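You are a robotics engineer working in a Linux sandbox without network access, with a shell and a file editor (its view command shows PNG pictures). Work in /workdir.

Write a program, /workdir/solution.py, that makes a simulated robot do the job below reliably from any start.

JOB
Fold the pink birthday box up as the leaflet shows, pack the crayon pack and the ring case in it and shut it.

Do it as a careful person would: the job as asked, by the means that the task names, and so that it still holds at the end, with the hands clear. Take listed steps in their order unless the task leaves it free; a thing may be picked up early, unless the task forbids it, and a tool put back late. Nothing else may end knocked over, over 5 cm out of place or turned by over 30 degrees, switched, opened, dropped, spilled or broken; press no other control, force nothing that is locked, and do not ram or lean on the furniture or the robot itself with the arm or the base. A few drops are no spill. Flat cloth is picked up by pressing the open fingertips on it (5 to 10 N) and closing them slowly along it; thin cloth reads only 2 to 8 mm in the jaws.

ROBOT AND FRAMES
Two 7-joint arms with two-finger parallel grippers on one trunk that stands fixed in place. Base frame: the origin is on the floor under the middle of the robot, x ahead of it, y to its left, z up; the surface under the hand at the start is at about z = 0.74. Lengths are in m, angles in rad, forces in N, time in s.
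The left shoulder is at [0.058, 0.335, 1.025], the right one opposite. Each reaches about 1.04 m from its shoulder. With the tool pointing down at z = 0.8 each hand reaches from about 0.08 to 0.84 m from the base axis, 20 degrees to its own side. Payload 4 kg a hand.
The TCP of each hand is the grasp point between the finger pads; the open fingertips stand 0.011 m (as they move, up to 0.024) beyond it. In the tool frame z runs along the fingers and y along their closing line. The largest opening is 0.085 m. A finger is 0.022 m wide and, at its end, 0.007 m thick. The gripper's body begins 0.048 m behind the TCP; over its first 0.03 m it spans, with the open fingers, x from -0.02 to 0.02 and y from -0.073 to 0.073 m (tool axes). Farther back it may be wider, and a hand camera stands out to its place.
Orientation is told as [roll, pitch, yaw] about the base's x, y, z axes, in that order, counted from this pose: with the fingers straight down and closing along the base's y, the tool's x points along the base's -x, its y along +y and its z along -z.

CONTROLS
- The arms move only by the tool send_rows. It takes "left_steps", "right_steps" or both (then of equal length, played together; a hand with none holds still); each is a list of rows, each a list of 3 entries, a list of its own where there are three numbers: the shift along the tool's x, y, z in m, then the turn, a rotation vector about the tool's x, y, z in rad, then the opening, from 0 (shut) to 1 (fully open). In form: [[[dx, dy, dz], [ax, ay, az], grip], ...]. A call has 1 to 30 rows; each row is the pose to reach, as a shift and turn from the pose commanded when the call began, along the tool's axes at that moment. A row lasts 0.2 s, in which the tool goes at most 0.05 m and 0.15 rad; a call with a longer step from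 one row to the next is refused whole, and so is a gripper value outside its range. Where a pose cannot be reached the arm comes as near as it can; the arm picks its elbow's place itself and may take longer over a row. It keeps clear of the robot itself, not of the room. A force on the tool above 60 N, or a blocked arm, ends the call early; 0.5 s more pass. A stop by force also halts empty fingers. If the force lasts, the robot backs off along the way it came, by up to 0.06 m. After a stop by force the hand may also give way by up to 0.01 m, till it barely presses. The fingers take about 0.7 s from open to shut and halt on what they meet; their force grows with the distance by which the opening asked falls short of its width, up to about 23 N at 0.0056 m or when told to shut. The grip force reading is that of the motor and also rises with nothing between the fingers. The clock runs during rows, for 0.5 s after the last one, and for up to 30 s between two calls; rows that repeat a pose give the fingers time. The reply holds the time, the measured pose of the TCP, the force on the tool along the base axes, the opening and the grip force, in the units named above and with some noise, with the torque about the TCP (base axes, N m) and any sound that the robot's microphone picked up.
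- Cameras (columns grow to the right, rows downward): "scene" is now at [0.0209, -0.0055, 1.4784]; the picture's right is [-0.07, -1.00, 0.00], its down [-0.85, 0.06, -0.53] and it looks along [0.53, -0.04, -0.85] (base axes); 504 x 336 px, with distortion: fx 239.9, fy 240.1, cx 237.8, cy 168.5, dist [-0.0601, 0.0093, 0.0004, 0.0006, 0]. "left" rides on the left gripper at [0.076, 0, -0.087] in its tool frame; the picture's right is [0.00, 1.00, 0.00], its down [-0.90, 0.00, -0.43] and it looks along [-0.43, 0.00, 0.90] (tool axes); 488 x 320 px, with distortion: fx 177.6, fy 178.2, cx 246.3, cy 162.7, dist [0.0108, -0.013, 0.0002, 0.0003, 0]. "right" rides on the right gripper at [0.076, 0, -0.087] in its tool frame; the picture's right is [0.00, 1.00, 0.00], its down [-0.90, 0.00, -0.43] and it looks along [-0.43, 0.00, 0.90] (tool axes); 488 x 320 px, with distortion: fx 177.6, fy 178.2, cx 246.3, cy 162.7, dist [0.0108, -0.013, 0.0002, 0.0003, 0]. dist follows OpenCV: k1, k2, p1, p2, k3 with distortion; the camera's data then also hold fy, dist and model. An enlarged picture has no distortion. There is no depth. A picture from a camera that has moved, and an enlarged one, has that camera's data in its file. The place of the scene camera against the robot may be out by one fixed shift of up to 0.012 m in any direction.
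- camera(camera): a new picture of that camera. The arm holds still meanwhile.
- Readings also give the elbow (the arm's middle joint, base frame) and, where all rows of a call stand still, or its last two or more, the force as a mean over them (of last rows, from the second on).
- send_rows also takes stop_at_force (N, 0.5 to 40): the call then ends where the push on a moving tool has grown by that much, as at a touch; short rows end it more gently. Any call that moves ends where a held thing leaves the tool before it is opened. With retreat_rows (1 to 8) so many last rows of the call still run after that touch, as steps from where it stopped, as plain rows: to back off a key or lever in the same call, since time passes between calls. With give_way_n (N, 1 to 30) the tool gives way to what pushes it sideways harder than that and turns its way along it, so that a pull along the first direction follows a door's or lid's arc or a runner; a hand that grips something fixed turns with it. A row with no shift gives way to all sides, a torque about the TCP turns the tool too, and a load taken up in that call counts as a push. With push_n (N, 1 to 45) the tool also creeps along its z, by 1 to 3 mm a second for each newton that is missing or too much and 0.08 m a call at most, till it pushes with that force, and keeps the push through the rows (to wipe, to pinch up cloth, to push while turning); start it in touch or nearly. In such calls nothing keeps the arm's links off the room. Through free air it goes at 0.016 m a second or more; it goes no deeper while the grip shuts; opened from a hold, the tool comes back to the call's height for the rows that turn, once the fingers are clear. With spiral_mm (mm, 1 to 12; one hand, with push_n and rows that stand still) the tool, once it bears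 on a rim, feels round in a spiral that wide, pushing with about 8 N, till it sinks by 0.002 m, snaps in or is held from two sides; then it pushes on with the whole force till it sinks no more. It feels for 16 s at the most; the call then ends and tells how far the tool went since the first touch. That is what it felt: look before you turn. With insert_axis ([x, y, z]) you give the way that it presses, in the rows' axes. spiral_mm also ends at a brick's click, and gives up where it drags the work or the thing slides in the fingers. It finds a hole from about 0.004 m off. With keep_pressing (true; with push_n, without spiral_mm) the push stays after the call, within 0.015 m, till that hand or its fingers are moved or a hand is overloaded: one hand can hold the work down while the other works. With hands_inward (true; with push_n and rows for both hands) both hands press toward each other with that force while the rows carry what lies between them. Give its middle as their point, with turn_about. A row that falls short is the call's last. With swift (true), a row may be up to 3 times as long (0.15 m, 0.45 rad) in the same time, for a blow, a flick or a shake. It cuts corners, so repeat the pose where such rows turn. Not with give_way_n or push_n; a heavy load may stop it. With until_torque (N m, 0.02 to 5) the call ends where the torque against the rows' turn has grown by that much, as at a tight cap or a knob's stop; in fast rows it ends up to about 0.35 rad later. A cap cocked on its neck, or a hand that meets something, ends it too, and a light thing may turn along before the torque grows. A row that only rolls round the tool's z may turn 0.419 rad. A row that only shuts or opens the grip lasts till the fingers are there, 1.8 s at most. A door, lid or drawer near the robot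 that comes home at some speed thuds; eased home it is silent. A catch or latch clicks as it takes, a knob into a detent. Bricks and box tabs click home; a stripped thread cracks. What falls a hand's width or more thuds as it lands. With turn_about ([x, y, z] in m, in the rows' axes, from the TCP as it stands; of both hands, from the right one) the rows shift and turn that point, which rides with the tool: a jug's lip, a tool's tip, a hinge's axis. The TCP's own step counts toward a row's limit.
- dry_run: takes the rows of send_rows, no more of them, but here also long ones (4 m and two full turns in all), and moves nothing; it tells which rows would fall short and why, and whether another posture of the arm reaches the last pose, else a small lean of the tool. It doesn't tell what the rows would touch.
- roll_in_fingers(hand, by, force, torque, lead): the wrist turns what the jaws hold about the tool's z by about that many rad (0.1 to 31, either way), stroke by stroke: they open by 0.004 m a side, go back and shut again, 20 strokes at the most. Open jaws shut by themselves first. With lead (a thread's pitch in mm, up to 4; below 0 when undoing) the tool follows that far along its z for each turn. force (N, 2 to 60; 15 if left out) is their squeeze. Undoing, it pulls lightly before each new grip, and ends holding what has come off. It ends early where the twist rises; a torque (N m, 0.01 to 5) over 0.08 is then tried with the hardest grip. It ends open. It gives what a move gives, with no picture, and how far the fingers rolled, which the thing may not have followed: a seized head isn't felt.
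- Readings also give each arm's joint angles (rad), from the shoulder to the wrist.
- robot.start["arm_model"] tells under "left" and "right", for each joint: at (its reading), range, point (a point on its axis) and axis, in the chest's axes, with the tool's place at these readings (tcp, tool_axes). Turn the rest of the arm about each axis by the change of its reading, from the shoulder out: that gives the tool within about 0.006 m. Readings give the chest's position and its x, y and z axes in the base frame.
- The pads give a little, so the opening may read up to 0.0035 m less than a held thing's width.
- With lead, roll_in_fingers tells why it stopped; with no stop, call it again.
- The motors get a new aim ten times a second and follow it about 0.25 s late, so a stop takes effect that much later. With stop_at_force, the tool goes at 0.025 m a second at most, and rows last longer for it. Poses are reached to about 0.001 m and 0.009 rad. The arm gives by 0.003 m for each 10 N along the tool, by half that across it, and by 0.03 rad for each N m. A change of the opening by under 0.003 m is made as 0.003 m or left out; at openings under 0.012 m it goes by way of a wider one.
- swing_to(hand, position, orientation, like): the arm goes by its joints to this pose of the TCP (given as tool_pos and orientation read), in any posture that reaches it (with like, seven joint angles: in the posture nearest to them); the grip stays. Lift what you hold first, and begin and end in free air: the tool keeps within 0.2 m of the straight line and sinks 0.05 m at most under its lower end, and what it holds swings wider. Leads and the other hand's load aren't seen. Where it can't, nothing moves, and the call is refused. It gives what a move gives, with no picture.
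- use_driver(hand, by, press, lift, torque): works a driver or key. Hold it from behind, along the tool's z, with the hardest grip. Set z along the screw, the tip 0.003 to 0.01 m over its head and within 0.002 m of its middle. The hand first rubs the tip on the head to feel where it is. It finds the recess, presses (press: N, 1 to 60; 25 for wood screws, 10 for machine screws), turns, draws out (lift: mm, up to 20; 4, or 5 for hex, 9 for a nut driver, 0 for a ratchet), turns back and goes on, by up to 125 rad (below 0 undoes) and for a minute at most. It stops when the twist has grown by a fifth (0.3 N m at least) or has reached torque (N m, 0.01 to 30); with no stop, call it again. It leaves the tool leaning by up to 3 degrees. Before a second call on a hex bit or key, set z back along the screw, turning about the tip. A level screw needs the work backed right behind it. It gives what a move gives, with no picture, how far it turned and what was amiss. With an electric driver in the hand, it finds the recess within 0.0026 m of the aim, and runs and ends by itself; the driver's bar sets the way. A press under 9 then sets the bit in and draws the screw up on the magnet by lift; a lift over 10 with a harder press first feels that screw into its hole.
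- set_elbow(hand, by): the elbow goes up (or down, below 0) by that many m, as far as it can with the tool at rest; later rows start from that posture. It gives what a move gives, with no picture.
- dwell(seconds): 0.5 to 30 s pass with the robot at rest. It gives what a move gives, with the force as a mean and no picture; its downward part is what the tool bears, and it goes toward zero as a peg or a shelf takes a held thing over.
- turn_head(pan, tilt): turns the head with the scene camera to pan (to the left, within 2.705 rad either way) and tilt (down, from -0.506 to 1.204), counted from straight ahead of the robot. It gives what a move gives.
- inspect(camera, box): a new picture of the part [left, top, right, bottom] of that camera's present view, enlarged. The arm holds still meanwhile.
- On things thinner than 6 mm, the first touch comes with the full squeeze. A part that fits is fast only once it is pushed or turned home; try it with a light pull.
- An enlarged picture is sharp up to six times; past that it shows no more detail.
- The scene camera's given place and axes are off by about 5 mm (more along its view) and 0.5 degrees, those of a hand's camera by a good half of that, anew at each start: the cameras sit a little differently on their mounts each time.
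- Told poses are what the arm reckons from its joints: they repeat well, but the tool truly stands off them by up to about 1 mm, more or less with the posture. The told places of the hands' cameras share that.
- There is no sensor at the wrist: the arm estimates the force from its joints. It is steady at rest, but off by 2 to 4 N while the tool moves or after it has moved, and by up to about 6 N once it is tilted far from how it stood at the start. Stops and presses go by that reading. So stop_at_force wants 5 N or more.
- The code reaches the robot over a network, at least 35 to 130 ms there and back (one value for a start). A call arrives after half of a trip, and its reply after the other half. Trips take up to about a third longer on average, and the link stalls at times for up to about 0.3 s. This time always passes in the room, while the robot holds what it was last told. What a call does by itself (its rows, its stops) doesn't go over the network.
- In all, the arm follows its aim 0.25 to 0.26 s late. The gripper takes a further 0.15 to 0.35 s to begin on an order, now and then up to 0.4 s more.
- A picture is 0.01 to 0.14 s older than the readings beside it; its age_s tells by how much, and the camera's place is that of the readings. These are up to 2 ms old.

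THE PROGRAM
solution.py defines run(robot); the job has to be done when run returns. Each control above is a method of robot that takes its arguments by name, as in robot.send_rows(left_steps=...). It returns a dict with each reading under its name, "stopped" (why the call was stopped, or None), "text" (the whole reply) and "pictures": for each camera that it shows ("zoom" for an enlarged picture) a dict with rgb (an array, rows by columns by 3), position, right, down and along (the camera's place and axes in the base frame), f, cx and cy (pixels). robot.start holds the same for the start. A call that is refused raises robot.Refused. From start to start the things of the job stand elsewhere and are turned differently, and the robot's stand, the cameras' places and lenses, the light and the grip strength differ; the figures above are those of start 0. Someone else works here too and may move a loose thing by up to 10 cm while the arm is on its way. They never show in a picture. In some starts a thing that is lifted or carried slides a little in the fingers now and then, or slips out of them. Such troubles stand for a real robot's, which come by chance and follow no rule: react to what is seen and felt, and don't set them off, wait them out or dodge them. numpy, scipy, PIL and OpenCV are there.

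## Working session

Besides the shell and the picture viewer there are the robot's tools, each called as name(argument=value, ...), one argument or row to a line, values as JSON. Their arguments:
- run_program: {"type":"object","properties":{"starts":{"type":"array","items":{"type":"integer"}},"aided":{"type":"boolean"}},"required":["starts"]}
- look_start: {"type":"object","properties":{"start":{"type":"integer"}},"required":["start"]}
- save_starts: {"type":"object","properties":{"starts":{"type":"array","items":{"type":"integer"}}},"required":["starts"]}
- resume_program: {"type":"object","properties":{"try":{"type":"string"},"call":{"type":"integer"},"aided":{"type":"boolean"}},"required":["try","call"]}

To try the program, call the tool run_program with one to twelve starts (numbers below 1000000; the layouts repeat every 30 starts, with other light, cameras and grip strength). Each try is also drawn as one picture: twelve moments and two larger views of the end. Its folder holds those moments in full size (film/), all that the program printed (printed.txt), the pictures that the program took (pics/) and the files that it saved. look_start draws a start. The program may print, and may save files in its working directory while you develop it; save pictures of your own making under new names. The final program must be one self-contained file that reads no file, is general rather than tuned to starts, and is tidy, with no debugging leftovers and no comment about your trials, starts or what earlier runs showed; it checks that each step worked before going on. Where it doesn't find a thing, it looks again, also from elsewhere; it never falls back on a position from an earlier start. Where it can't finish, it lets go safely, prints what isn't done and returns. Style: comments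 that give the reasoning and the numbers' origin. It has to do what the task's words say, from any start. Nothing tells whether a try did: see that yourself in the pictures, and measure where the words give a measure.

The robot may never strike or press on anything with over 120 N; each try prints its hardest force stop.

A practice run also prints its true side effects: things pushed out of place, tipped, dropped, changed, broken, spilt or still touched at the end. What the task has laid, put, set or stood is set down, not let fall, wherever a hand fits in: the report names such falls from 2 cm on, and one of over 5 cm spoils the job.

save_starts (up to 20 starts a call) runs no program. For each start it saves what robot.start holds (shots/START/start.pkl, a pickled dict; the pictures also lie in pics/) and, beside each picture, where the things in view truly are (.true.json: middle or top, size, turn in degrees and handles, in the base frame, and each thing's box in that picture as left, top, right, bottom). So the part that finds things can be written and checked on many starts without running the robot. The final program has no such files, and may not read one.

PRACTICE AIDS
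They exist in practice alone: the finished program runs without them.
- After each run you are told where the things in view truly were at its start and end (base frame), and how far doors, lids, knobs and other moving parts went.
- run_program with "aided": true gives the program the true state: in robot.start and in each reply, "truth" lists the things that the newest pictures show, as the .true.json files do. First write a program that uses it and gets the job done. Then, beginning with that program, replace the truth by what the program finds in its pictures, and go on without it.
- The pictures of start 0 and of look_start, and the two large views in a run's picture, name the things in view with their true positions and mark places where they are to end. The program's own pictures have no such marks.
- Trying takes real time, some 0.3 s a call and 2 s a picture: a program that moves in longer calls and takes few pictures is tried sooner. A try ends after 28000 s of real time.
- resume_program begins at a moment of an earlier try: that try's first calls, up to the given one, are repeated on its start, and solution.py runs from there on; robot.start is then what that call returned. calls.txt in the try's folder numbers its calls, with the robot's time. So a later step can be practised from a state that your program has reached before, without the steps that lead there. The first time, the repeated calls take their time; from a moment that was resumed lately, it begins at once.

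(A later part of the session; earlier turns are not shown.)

run_program(
  starts=[21,6,2,14],
  aided=true,
)

```text
start 21: the program ran to its end; ended at 160 s after 109 calls; force stops 0; side effects: none; picture: runs/043_start21/film.png
truly, at the start (base frame, m): pink birthday box middle [0.436, 0.011, 0.741], turned -81.0 degrees; crayon pack middle [0.588, -0.187, 0.748], turned 174.0 degrees; pink birthday box inside top [0.438, 0.012, 0.743], turned -81.0 degrees; ring case middle [0.516, 0.233, 0.753], turned -3.0 degrees; pink birthday box right side middle [0.453, -0.094, 0.741], turned to -0.0 degrees (shut 90.0, open 0.0); pink birthday box right front ear middle [0.362, -0.109, 0.741], turned to -0.0 degrees (shut 90.0, open 0.0); pink birthday box left side middle [0.42, 0.117, 0.741], turned to -0.0 degrees (shut 90.0, open 0.0); pink birthday box right back ear middle [0.544, -0.08, 0.741], turned to 0.0 degrees (shut 90.0, open 0.0); pink birthday box left back ear middle [0.51, 0.132, 0.741], turned to 0.0 degrees (shut 90.0, open 0.0); pink birthday box left front ear middle [0.328, 0.103, 0.741], turned to -0.0 degrees (shut 90.0, open 0.0); pink birthday box front wall middle [0.345, -0.003, 0.741], turned to -0.0 degrees (shut 90.0, open 0.0); pink birthday box wall top middle [0.317, -0.008, 0.741], turned to -0.0 degrees (shut 90.0, open 0.0); pink birthday box back wall middle [0.528, 0.026, 0.741], turned to -0.0 degrees (shut 90.0, open 0.0); pink birthday box inner wall middle [0.289, -0.012, 0.741], turned to -0.0 degrees (shut 90.0, open 0.0); pink birthday box right lid wing middle [0.632, -0.055, 0.741], turned to 0.0 degrees (shut 90.0, open 0.0); pink birthday box left lid wing middle [0.601, 0.135, 0.741],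 turned to 0.0 degrees (shut 90.0, open 0.0)
truly, at the end (base frame, m): pink birthday box middle [0.425, 0.0, 0.741], turned -82.0 degrees; crayon pack middle [0.333, -0.209, 0.748], turned 176.0 degrees; pink birthday box inside top [0.426, 0.0, 0.743], turned -82.0 degrees; ring case middle [0.516, 0.233, 0.753], turned -3.0 degrees; pink birthday box right front ear middle [0.347, -0.118, 0.742], turned to 0.1 degrees (shut 90.0, open 0.0); pink birthday box left side middle [0.41, 0.106, 0.742], turned to 0.4 degrees (shut 90.0, open 0.0); pink birthday box right side middle [0.439, -0.106, 0.742], turned to 0.2 degrees (shut 90.0, open 0.0); pink birthday box left back ear middle [0.501, 0.119, 0.742], turned to 0.5 degrees (shut 90.0, open 0.0); pink birthday box left front ear middle [0.319, 0.094, 0.742], turned to 0.1 degrees (shut 90.0, open 0.0); pink birthday box right back ear middle [0.53, -0.094, 0.742], turned to 0.5 degrees (shut 90.0, open 0.0); pink birthday box left lid wing middle [0.592, 0.12, 0.742], turned to 0.0 degrees (shut 90.0, open 0.0); screen frame middle [0.7, 0.545, 0.748], turned -10.0 degrees; pink birthday box front wall middle [0.333, -0.012, 0.742], turned to 0.0 degrees (shut 90.0, open 0.0); pink birthday box wall top middle [0.305, -0.016, 0.742], turned to -0.0 degrees (shut 90.0, open 0.0); pink birthday box right lid wing middle [0.618, -0.071, 0.742], turned to 0.0 degrees (shut 90.0, open 0.0); pink birthday box inner wall middle [0.276, -0.02, 0.742], turned to -0.0 degrees (shut 90.0, open 0.0)
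truly, parts that move: pink birthday box right side turns from 90 (shut) to 0 (open) degrees: -0 at the start, -0 to 0.3 on the way, 0.2 at the end; pink birthday box right front ear turns from 90 (shut) to 0 (open) degrees: -0 at the start, -0 to 0.1 on the way, 0.1 at the end; pink birthday box left side turns from 90 (shut) to 0 (open) degrees: -0 at the start, -0 to 0.4 on the way, 0.4 at the end; pink birthday box right back ear turns from 90 (shut) to 0 (open) degrees: 0 at the start, 0 to 0.5 on the way, 0.5 at the end; pink birthday box left back ear turns from 90 (shut) to 0 (open) degrees: 0 at the start, 0 to 0.5 on the way, 0.5 at the end; pink birthday box left front ear turns from 90 (shut) to 0 (open) degrees: -0 at the start, -0 to 0.1 on the way, 0.1 at the end; pink birthday box front wall turns from 90 (shut) to 0 (open) degrees: -0 at the start, -0 to 0.1 on the way, 0 at the end; pink birthday box wall top turns from 90 (shut) to 0 (open) degrees: -0 at the start, -0 to -0 on the way, -0 at the end
cal [0.1 2.8 0.1]
0 things k0.80 |   ! 35 {'stopped': 'stopped in row 8 (left hand): the held thing left the tool; the commanded pose is now the measured one'}
  ! 38 {'stopped': 'stopped in row 3 (left hand): the held thing left the tool; the commanded pose is now the measured one'}
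  ? fit 41 share 0.04  err [-40.1   9.2 -34.6] {'lfe': -6}
  ! 49 {'stopped': 'stopped in row 10 (left hand): the held thing left the tool; the commanded pose is now the measured one'}
  ! 52 {'stopped': 'stopped in row 3 (left hand): the held thing left the tool; the commanded pose is now the measured one'}
  ? fit 55 share 0.03  err [-37.2  10.  -35. ] {'lfe': -6}
  ! 64 {'stopped': 'stopped in row 2 (left hand): the held thing left the tool; the commanded pose is now the measured one'}
  ? fit 67 share 0.02  err [-25.4   5.7 -35.9] {'lfe': -6}
  ! 77 {'stopped': 'stopped in row 3 (left hand): the held thing left the tool; the commanded pose is now the measured one'}
  ? fit 80 share 0.02  err [-25.4   7.  -35.6] {'lfe': -6}
  ! 88 {'stopped': 'stopped in row 9 (left hand): the held thing left the tool; the commanded pose is now the measured one'}
  ! 91 {'stopped': 'stopped in row 3 (left hand): the held thing left the tool; the commanded pose is now the measured one'}
  ? fit 94 share 0.02  err [-24.5   6.7 -36. ] {'lfe': -6}
  ! 103 {'stopped': 'stopped in row 3 (left hand): the held thing left the tool; the commanded pose is now the measured one'}
  ? fit 106 share 0.02  err [-24.3   8.  -36.3] {'lfe': -6}
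FAILED 16 raising the left side GiveUp('it did not take')
t=160 109

start 6: the program ran to its end; ended at 62 s after 36 calls; force stops 0; side effects: none; picture: runs/043_start6/film.png
truly, at the start (base frame, m): pink birthday box middle [0.44, -0.036, 0.741], turned -54.0 degrees; crayon pack middle [0.387, -0.228, 0.748], turned -59.0 degrees; pink birthday box inside top [0.442, -0.035, 0.743], turned -54.0 degrees; ring case middle [0.456, 0.19, 0.753], turned -143.0 degrees; pink birthday box left lid wing middle [0.532, 0.149, 0.741], turned to 0.0 degrees (shut 90.0, open 0.0); pink birthday box left back ear middle [0.452, 0.105, 0.741], turned to 0.0 degrees (shut 90.0, open 0.0); pink birthday box lid middle [0.586, 0.069, 0.741], turned to -0.0 degrees (shut 90.0, open 0.0); pink birthday box back wall middle [0.515, 0.018, 0.741], turned to -0.0 degrees (shut 90.0, open 0.0); pink birthday box lid flap middle [0.652, 0.117, 0.741], turned to 0.0 degrees (shut 90.0, open 0.0); pink birthday box left side middle [0.378, 0.051, 0.741], turned to -0.0 degrees (shut 90.0, open 0.0); pink birthday box right lid wing middle [0.644, -0.007, 0.741], turned to 0.0 degrees (shut 90.0, open 0.0); pink birthday box right front ear middle [0.428, -0.177, 0.741], turned to -0.0 degrees (shut 90.0, open 0.0); pink birthday box right back ear middle [0.577, -0.069, 0.741], turned to 0.0 degrees (shut 90.0, open 0.0); pink birthday box right side middle [0.503, -0.123, 0.741], turned to -0.0 degrees (shut 90.0, open 0.0); pink birthday box left front ear middle [0.303, -0.003, 0.741], turned to -0.0 degrees (shut 90.0, open 0.0); pink birthday box front wall middle [0.365, -0.09, 0.741], turned to -0.0 degrees (shut 90.0, open 0.0)
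truly, at the end (base frame, m): pink birthday box middle [0.44, -0.036, 0.741], turned -54.0 degrees; crayon pack middle [0.387, -0.228, 0.748], turned -59.0 degrees; pink birthday box inside top [0.442, -0.035, 0.743], turned -54.0 degrees; ring case middle [0.456, 0.19, 0.753], turned -143.0 degrees; pink birthday box right front ear middle [0.428, -0.177, 0.741], turned to -0.0 degrees (shut 90.0, open 0.0); pink birthday box left lid wing middle [0.532, 0.149, 0.741], turned to 0.0 degrees (shut 90.0, open 0.0); pink birthday box inner wall middle [0.319, -0.123, 0.741], turned to -0.0 degrees (shut 90.0, open 0.0); pink birthday box right side middle [0.503, -0.123, 0.741], turned to -0.0 degrees (shut 90.0, open 0.0); pink birthday box wall top middle [0.342, -0.107, 0.741], turned to -0.0 degrees (shut 90.0, open 0.0); pink birthday box left back ear middle [0.452, 0.105, 0.741], turned to 0.0 degrees (shut 90.0, open 0.0); pink birthday box front wall middle [0.365, -0.09, 0.741], turned to -0.0 degrees (shut 90.0, open 0.0); pink birthday box left side middle [0.378, 0.051, 0.741], turned to -0.0 degrees (shut 90.0, open 0.0); screen frame middle [0.7, 0.495, 0.748], turned -10.0 degrees; pink birthday box right back ear middle [0.577, -0.069, 0.741], turned to 0.0 degrees (shut 90.0, open 0.0); pink birthday box lid middle [0.586, 0.069, 0.741], turned to -0.0 degrees (shut 90.0, open 0.0); pink birthday box lid flap middle [0.652, 0.117, 0.741], turned to 0.0 degrees (shut 90.0, open 0.0)
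truly, parts that move: pink birthday box left lid wing turns from 90 (shut) to 0 (open) degrees: 0 at the start, 0 to 0 on the way, 0 at the end; pink birthday box left back ear turns from 90 (shut) to 0 (open) degrees: 0 at the start, 0 to 0 on the way, 0 at the end; pink birthday box lid turns from 90 (shut) to 0 (open) degrees: -0 at the start, -0 to -0 on the way, -0 at the end; pink birthday box back wall turns from 90 (shut) to 0 (open) degrees: -0 at the start, -0 to -0 on the way, -0 at the end; pink birthday box lid flap turns from 90 (shut) to 0 (open) degrees: 0 at the start, 0 to 0 on the way, 0 at the end; pink birthday box left side turns from 90 (shut) to 0 (open) degrees: -0 at the start, -0 to -0 on the way, -0 at the end; pink birthday box right lid wing turns from 90 (shut) to 0 (open) degrees: 0 at the start, 0 to 0 on the way, 0 at the end; pink birthday box right front ear turns from 90 (shut) to 0 (open) degrees: -0 at the start, -0 to -0 on the way, -0 at the end
cal None
cal None
cal None
FAILED 0 finding the things GiveUp('the cameras do not agree on where the blank lies')
t=61 36

start 2: the program ran to its end; ended at 146 s after 104 calls; force stops 0; side effects: none; picture: runs/043_start2/film.png
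truly, at the start (base frame, m): pink birthday box middle [0.524, -0.005, 0.741], turned -149.0 degrees; crayon pack middle [0.375, -0.144, 0.748], turned -175.0 degrees; pink birthday box inside top [0.525, -0.006, 0.743], turned -149.0 degrees; ring case middle [0.745, 0.146, 0.753], turned -127.0 degrees; pink birthday box left front ear middle [0.569, 0.13, 0.741], turned to -0.0 degrees (shut 90.0, open 0.0); pink birthday box inner wall middle [0.448, 0.124, 0.741], turned to -0.0 degrees (shut 90.0, open 0.0); pink birthday box wall top middle [0.462, 0.099, 0.741], turned to -0.0 degrees (shut 90.0, open 0.0); pink birthday box front wall middle [0.477, 0.075, 0.741], turned to -0.0 degrees (shut 90.0, open 0.0); pink birthday box right lid wing middle [0.535, -0.21, 0.741], turned to 0.0 degrees (shut 90.0, open 0.0); pink birthday box right back ear middle [0.479, -0.138, 0.741], turned to 0.0 degrees (shut 90.0, open 0.0); pink birthday box left side middle [0.616, 0.05, 0.741], turned to -0.0 degrees (shut 90.0, open 0.0); pink birthday box lid middle [0.616, -0.159, 0.741], turned to -0.0 degrees (shut 90.0, open 0.0); pink birthday box back wall middle [0.572, -0.084, 0.741], turned to -0.0 degrees (shut 90.0, open 0.0); pink birthday box lid flap middle [0.658, -0.229, 0.741], turned to 0.0 degrees (shut 90.0, open 0.0); pink birthday box right side middle [0.432, -0.06, 0.741], turned to -0.0 degrees (shut 90.0, open 0.0); pink birthday box right front ear middle [0.385, 0.02, 0.741], turned to -0.0 degrees (shut 90.0, open 0.0)
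truly, at the end (base frame, m): pink birthday box middle [0.422, -0.006, 0.741], turned -131.0 degrees; crayon pack middle [0.558, -0.328, 0.748], turned -174.0 degrees; pink birthday box inside top [0.424, -0.008, 0.743], turned -131.0 degrees; ring case middle [0.745, 0.146, 0.753], turned -127.0 degrees; pink birthday box right lid wing middle [0.496, -0.199, 0.742], turned to 0.1 degrees (shut 90.0, open 0.0); pink birthday box right back ear middle [0.421, -0.147, 0.742], turned to 0.3 degrees (shut 90.0, open 0.0); pink birthday box left front ear middle [0.423, 0.135, 0.742], turned to 0.0 degrees (shut 90.0, open 0.0); pink birthday box right side middle [0.352, -0.087, 0.742], turned to 0.4 degrees (shut 90.0, open 0.0); pink birthday box lid flap middle [0.619, -0.178, 0.742], turned to 0.0 degrees (shut 90.0, open 0.0); pink birthday box lid middle [0.557, -0.124, 0.742], turned to -0.0 degrees (shut 90.0, open 0.0); pink birthday box inner wall middle [0.31, 0.092, 0.742], turned to -0.0 degrees (shut 90.0, open 0.0); pink birthday box wall top middle [0.331, 0.073, 0.742], turned to -0.0 degrees (shut 90.0, open 0.0); pink birthday box left side middle [0.493, 0.074, 0.742], turned to 0.3 degrees (shut 90.0, open 0.0); pink birthday box back wall middle [0.492, -0.067, 0.742], turned to 0.0 degrees (shut 90.0, open 0.0); pink birthday box front wall middle [0.353, 0.054, 0.742], turned to 0.1 degrees (shut 90.0, open 0.0); pink birthday box right front ear middle [0.282, -0.026, 0.742], turned to 0.0 degrees (shut 90.0, open 0.0)
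truly, parts that move: pink birthday box left front ear turns from 90 (shut) to 0 (open) degrees: -0 at the start, -0 to -0 on the way, 0 at the end; pink birthday box inner wall turns from 90 (shut) to 0 (open) degrees: -0 at the start, -0 to -0 on the way, -0 at the end; pink birthday box wall top turns from 90 (shut) to 0 (open) degrees: -0 at the start, -0 to -0 on the way, -0 at the end; pink birthday box front wall turns from 90 (shut) to 0 (open) degrees: -0 at the start, -0 to 0.2 on the way, 0.1 at the end; pink birthday box right lid wing turns from 90 (shut) to 0 (open) degrees: 0 at the start, 0 to 0.1 on the way, 0.1 at the end; pink birthday box right back ear turns from 90 (shut) to 0 (open) degrees: 0 at the start, 0 to 0.3 on the way, 0.3 at the end; pink birthday box left side turns from 90 (shut) to 0 (open) degrees: -0 at the start, -0 to 0.3 on the way, 0.3 at the end; pink birthday box lid turns from 90 (shut) to 0 (open) degrees: -0 at the start, -0.1 to -0 on the way, -0 at the end
cal [ 0.7 -0.9 -0.3]
0 things k0.80 |   ! 37 {'stopped': 'stopped in row 3 (right hand): the held thing left the tool; the commanded pose is now the measured one'}
  ? fit 40 share 0.05  err [-31.1 -11.8  19.3] 
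  ? fit 52 share 0.08  err [-13.8 -14.   15.3] 
  ! 60 {'stopped': 'stopped in row 6 (right hand): the held thing left the tool; the commanded pose is now the measured one'}
  ! 62 {'stopped': 'stopped in row 2 (right hand): the held thing left the tool; the commanded pose is now the measured one'}
  ? fit 65 share 0.06  err [-10.7 -12.5  14.3] 
  ! 74 {'stopped': 'stopped in row 3 (right hand): the held thing left the tool; the commanded pose is now the measured one'}
  ? fit 77 share 0.06  err [-5.2 -9.7 12.2] 
  ? fit 89 share 0.06  err [-3.5 -7.7 10.5] 
  ! 98 {'stopped': 'stopped in row 3 (right hand): the held thing left the tool; the commanded pose is now the measured one'}
  ? fit 101 share 0.09  err [-1.4 -6.4  7.9] 
FAILED 16 raising the left side GiveUp('it did not take')
t=145 104

start 14: the program ran to its end; ended at 148 s after 100 calls; force stops 0; side effects: none; picture: runs/043_start14/film.png
truly, at the start (base frame, m): pink birthday box middle [0.54, -0.032, 0.742], turned -97.0 degrees; crayon pack middle [0.529, -0.276, 0.748], turned 137.0 degrees; pink birthday box inside top [0.542, -0.032, 0.743], turned -97.0 degrees; ring case middle [0.647, 0.158, 0.753], turned 134.0 degrees; pink birthday box right side middle [0.528, -0.139, 0.742], turned to -0.0 degrees (shut 90.0, open 0.0); pink birthday box right front ear middle [0.436, -0.128, 0.742], turned to -0.0 degrees (shut 90.0, open 0.0); pink birthday box right back ear middle [0.619, -0.149, 0.742], turned to -0.0 degrees (shut 90.0, open 0.0); pink birthday box left front ear middle [0.46, 0.085, 0.742], turned to -0.0 degrees (shut 90.0, open 0.0); pink birthday box right lid wing middle [0.71, -0.148, 0.742], turned to -0.0 degrees (shut 90.0, open 0.0); pink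 birthday box left side middle [0.552, 0.074, 0.742], turned to -0.0 degrees (shut 90.0, open 0.0); pink birthday box front wall middle [0.448, -0.021, 0.742], turned to -0.1 degrees (shut 90.0, open 0.0); pink birthday box back wall middle [0.632, -0.043, 0.742], turned to -0.0 degrees (shut 90.0, open 0.0); pink birthday box wall top middle [0.42, -0.018, 0.742], turned to -0.0 degrees (shut 90.0, open 0.0); pink birthday box inner wall middle [0.391, -0.015, 0.742], turned to 0.0 degrees (shut 90.0, open 0.0); pink birthday box lid middle [0.718, -0.053, 0.742], turned to 0.1 degrees (shut 90.0, open 0.0); pink birthday box left back ear middle [0.644, 0.064, 0.742], turned to -0.0 degrees (shut 90.0, open 0.0)
truly, at the end (base frame, m): pink birthday box middle [0.424, 0.005, 0.741], turned -107.0 degrees; crayon pack middle [0.529, -0.276, 0.748], turned 137.0 degrees; pink birthday box inside top [0.426, 0.005, 0.743], turned -107.0 degrees; ring case middle [0.647, 0.158, 0.753], turned 134.0 degrees; pink birthday box left front ear middle [0.367, 0.135, 0.742], turned to 0.2 degrees (shut 90.0, open 0.0); pink birthday box right back ear middle [0.481, -0.124, 0.742], turned to 0.3 degrees (shut 90.0, open 0.0); pink birthday box left side middle [0.456, 0.108, 0.742], turned to 0.5 degrees (shut 90.0, open 0.0); pink birthday box right side middle [0.393, -0.097, 0.742], turned to 0.4 degrees (shut 90.0, open 0.0); pink birthday box right lid wing middle [0.571, -0.14, 0.742], turned to 0.1 degrees (shut 90.0, open 0.0); pink birthday box right front ear middle [0.305, -0.07, 0.742], turned to 0.0 degrees (shut 90.0, open 0.0); pink birthday box left back ear middle [0.543, 0.081, 0.742], turned to 0.3 degrees (shut 90.0, open 0.0); pink birthday box wall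 top middle [0.309, 0.041, 0.742], turned to 0.0 degrees (shut 90.0, open 0.0); pink birthday box inner wall middle [0.281, 0.049, 0.742], turned to 0.0 degrees (shut 90.0, open 0.0); pink birthday box front wall middle [0.336, 0.032, 0.742], turned to 0.1 degrees (shut 90.0, open 0.0); screen frame middle [0.75, 0.445, 0.748], turned -10.0 degrees; pink birthday box back wall middle [0.513, -0.022, 0.742], turned to 0.0 degrees (shut 90.0, open 0.0)
truly, parts that move: pink birthday box right side turns from 90 (shut) to 0 (open) degrees: -0 at the start, -0 to 0.4 on the way, 0.4 at the end; pink birthday box right front ear turns from 90 (shut) to 0 (open) degrees: -0 at the start, -0 to -0 on the way, 0 at the end; pink birthday box right back ear turns from 90 (shut) to 0 (open) degrees: -0 at the start, -0 to 0.3 on the way, 0.3 at the end; pink birthday box left front ear turns from 90 (shut) to 0 (open) degrees: -0 at the start, -0 to 0.2 on the way, 0.2 at the end; pink birthday box right lid wing turns from 90 (shut) to 0 (open) degrees: -0 at the start, -0 to 0.1 on the way, 0.1 at the end; pink birthday box left side turns from 90 (shut) to 0 (open) degrees: -0 at the start, -0 to 0.5 on the way, 0.5 at the end; pink birthday box front wall turns from 90 (shut) to 0 (open) degrees: -0.1 at the start, -0.1 to 0.2 on the way, 0.1 at the end; pink birthday box back wall turns from 90 (shut) to 0 (open) degrees: -0 at the start, -0 to 0.1 on the way, 0 at the end
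cal [ 0.2 -0.5  0.4]
0 things k0.80 |   ! 24 {'stopped': 'stopped in row 11 (right hand): the held thing left the tool; the commanded pose is now the measured one'}
  ! 26 {'stopped': 'stopped in row 2 (right hand): the held thing left the tool; the commanded pose is now the measured one'}
  ? fit 29 share 0.08  err [-37.4  14.7 -14.2] {'ls': 5, 'lfe': -4}
  ! 38 {'stopped': 'stopped in row 3 (right hand): the held thing left the tool; the commanded pose is now the measured one'}
  ? fit 41 share 0.05  err [ -8.3   2.6 -10.8] {'ls': 5, 'lfe': -4}
  ! 51 {'stopped': 'stopped in row 3 (left hand): the held thing left the tool; the commanded pose is now the measured one'}
  ? fit 54 share 0.13  err [-3.4  0.2 -3.5] {'ls': 5, 'lfe': -4}
  ! 63 {'stopped': 'stopped in row 3 (left hand): the held thing left the tool; the commanded pose is now the measured one'}
  ! 75 {'stopped': 'stopped in row 3 (left hand): the held thing left the tool; the commanded pose is now the measured one'}
  ! 85 {'stopped': 'stopped in row 3 (left hand): the held thing left the tool; the commanded pose is now the measured one'}
  ! 96 {'stopped': 'stopped in row 3 (left hand): the held thing left the tool; the commanded pose is now the measured one'}
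FAILED 16 raising the left side GiveUp('it did not take')
t=148 100
```

```bash
cd /workdir; ls; wc -l src/*; cat build.sh; cat src/p1_geom.py
```

```text
__pycache__
build.sh
cs.py
e1.py
e2.py
e3.py
e4.py
e5.py
e6.py
e7.py
e8.py
e9.py
front.py
geo.py
kin.py
lib.py
lib2.py
lid.py
mk.sh
mont.py
pics
post.py
rect.py
runs
shots
solution.py
src
start0
t1.py
t2.py
t3.py
top.py
top2.py
v
   87 src/dev.py
  163 src/p1_geom.py
  409 src/p2_vision.py
  160 src/p3_arms.py
  122 src/p4_eyes.py
   90 src/p5_plan.py
  474 src/p6_job.py
 1505 total
#!/bin/bash
# build.sh final | build.sh dev LAST [run call]
cd /workdir
first=1; : > solution.py
for f in src/p?_*.py; do [ $first = 1 ] || printf '\n\n' >> solution.py; first=0; cat $f >> solution.py; done
if [ "$1" = dev ]; then
  cat src/dev.py >> solution.py
  echo "LAST = ${2:-99}" >> solution.py
  if [ -n "$3" ]; then echo "RESUME = ('$3', $4)" >> solution.py; else echo "RESUME = None" >> solution.py; fi
fi
python -m py_compile solution.py && wc -l solution.py
"""Fold the pink mailer box as its leaflet shows, pack two things in it and shut it.

The leaflet's order: both sides up, the four ears in, the front wall up and its
inner wall rolled in till the tabs click, the lid's wings and flap up, and the
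lid shut with wings and flap inside. The things go in before the lid is shut.

Lengths are in mm and angles in degrees, except at the robot's interface.
The box frame has its origin on the table under the middle of the box's floor,
X to the box's right, Y toward its lid and z up.
"""
import re

import cv2
import numpy as np
from scipy.optimize import least_squares
from scipy.spatial.transform import Rotation

TABLE = 740.0                       # height of the table top, from the job's description
HANDS = ("left", "right")
SIGN = {"left": -1, "right": 1}     # the side of the box (X) that a hand works on
OTHER = {"left": "right", "right": "left"}


class Trouble(Exception):
    """A step did not go as meant; the caller may look again and repeat it."""


class GiveUp(Exception):
    """A step failed for good."""


def vec(*values):
    return np.array(values, float)


def sin(degrees):
    return np.sin(np.radians(degrees))


def cos(degrees):
    return np.cos(np.radians(degrees))


def heading(degrees):
    return vec(cos(degrees), sin(degrees))


def rotation(x, y, z):
    """Matrix of a rotation vector given in degrees."""
    return Rotation.from_rotvec([x, y, z], degrees=True).as_matrix()


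def planar(degrees):
    return rotation(0, 0, degrees)[:2, :2]


def nearest(angle, to, period=360):
    """The angle that equals `angle` up to `period` and lies nearest `to`."""
    return to + (angle - to + period / 2) % period - period / 2


# ------------------------------------------------------------------ the things

# Length, width and height of the things to pack, and the radius of their corners.
SIZES = {"crayon pack": (92, 55, 17, 0), "ring case": (50, 50, 26, 4)}

# The die-cut, measured in enlarged pictures of the flat blank.
HALF_CARD = 1.5                     # the card is 3 thick and hinges at its middle
SIDE_X, WALL_Y = 81.5, 66.5         # creases round the floor
WALL = 51.2                         # height of the walls between their creases
EAR_Y = 63.2                        # creases of the ears
WALL_TOP, INNER_WALL = 6.8, 48.6    # the two panels that roll over the front ears
LID, FLAP, WING = 122.8, 42.5, 43.0
WING_X = 77.0                       # creases of the wings
LID_Y = WALL_Y + WALL               # crease of the lid in the flat blank
FLAP_Y = LID_Y + LID
RIM = WALL + 2 * HALF_CARD          # height of the folded front wall


def die_cut():
    """Each panel's parent, the way it points from its crease, and its convex outline.

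    An outline begins with the two ends of the crease that joins it to its parent.
    """
    def strip(y0, y1, x0, x1):
        return [(-x0, y0), (x0, y0), (x1, y1), (-x1, y1)]

    top = -WALL_Y - WALL
    inner = top - WALL_TOP
    panels = {
        "floor": (None, (0, 1), strip(-WALL_Y, WALL_Y, SIDE_X, SIDE_X)),
        "front wall": ("floor", (0, -1), strip(-WALL_Y, top, 82.5, 82.5)),
        "wall top": ("front wall", (0, -1), strip(top, inner, 82.5, 82.5)),
        "inner wall": ("wall top", (0, -1), strip(inner, inner - INNER_WALL, 79, 76)),
        "back wall": ("floor", (0, 1), strip(WALL_Y, LID_Y, 82, 82)),
        "lid": ("back wall", (0, 1), strip(LID_Y, FLAP_Y, WING_X, WING_X)),
        "flap": ("lid", (0, 1), strip(FLAP_Y, FLAP_Y + FLAP, 71.5, 60.5)),
    }
    rim = SIDE_X + WALL
    side = [(SIDE_X, -EAR_Y), (SIDE_X, EAR_Y), (rim, EAR_Y), (rim, -EAR_Y)]
    front = [(84.5, -EAR_Y), (130.8, -EAR_Y), (130.8, -104), (121, -122), (84.5, -122)]
    back = [(84.5, EAR_Y), (130.8, EAR_Y), (130.8, 100), (121, 120.3), (84.5, 120.3)]
    wing = [(WING_X, 122), (WING_X, 234), (120, 217), (120, 169), (105, 140), (95, 130), (87, 125)]
    for hand, s in SIGN.items():
        for name, parent, out, outline in (("side", "floor", (s, 0), side),
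                                           ("front ear", f"{hand} side", (0, -1), front),
                                           ("back ear", f"{hand} side", (0, 1), back),
                                           ("wing", "lid", (s, 0), wing)):
            panels[f"{hand} {name}"] = (parent, out, [(s * x, y) for x, y in outline])
    return {name: (parent, vec(*out), np.array(outline, float))
            for name, (parent, out, outline) in panels.items()}


PANELS = die_cut()
CREASES = list(PANELS)[1:]
ROLL = ("wall top", "inner wall")


def panel_frames(state):
    """Axes and origin of each panel's copy of the flat blank's frame, in the base frame.

    `state` holds the box's x, y and yaw and, under each panel's name, its crease's angle.
    """
    frames = {}
    for name, (parent, out, outline) in PANELS.items():
        if parent is None:
            frames[name] = rotation(0, 0, state["yaw"]), vec(state["x"], state["y"], TABLE + HALF_CARD)
            continue
        axes, origin = frames[parent]
        fold = rotation(out[1] * state[name], -out[0] * state[name], 0)
        hinge = vec(*outline[0], 0)
        frames[name] = axes @ fold, origin + axes @ (hinge - fold @ hinge)
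    return (np.array([axes for axes, _ in frames.values()]),
            np.array([origin for _, origin in frames.values()]))


def panel_corners(state):
    return [outline @ axes[:, :2].T + origin
            for (_, _, outline), axes, origin in zip(PANELS.values(), *panel_frames(state))]


def carried_by(names):
    """The named panels and all that hang on them."""
    found = set(names)
    for name, (parent, _, _) in PANELS.items():
        if parent in found:
            found.add(name)
    return found


def lid_point(wall, lid, along, above=HALF_CARD):
    """(Y, z) of the point `along` the lid from its crease and `above` its middle, outward."""
    return (vec(WALL_Y, HALF_CARD) + WALL * heading(wall)
            + along * heading(wall + lid) + above * heading(wall + lid - 90))


def inner_wall_point(wall, roll, along, above=0.0, share=0.2):
    """(Y, z) of a point on the inner wall; the wall top's crease takes `share` of `roll`."""
    point = (vec(WALL_Y, HALF_CARD) + WALL * heading(wall) + WALL_TOP * heading(wall + roll * share)
             + along * heading(wall + roll) + above * heading(wall + roll - 90))
    return point * (-1, 1)
```

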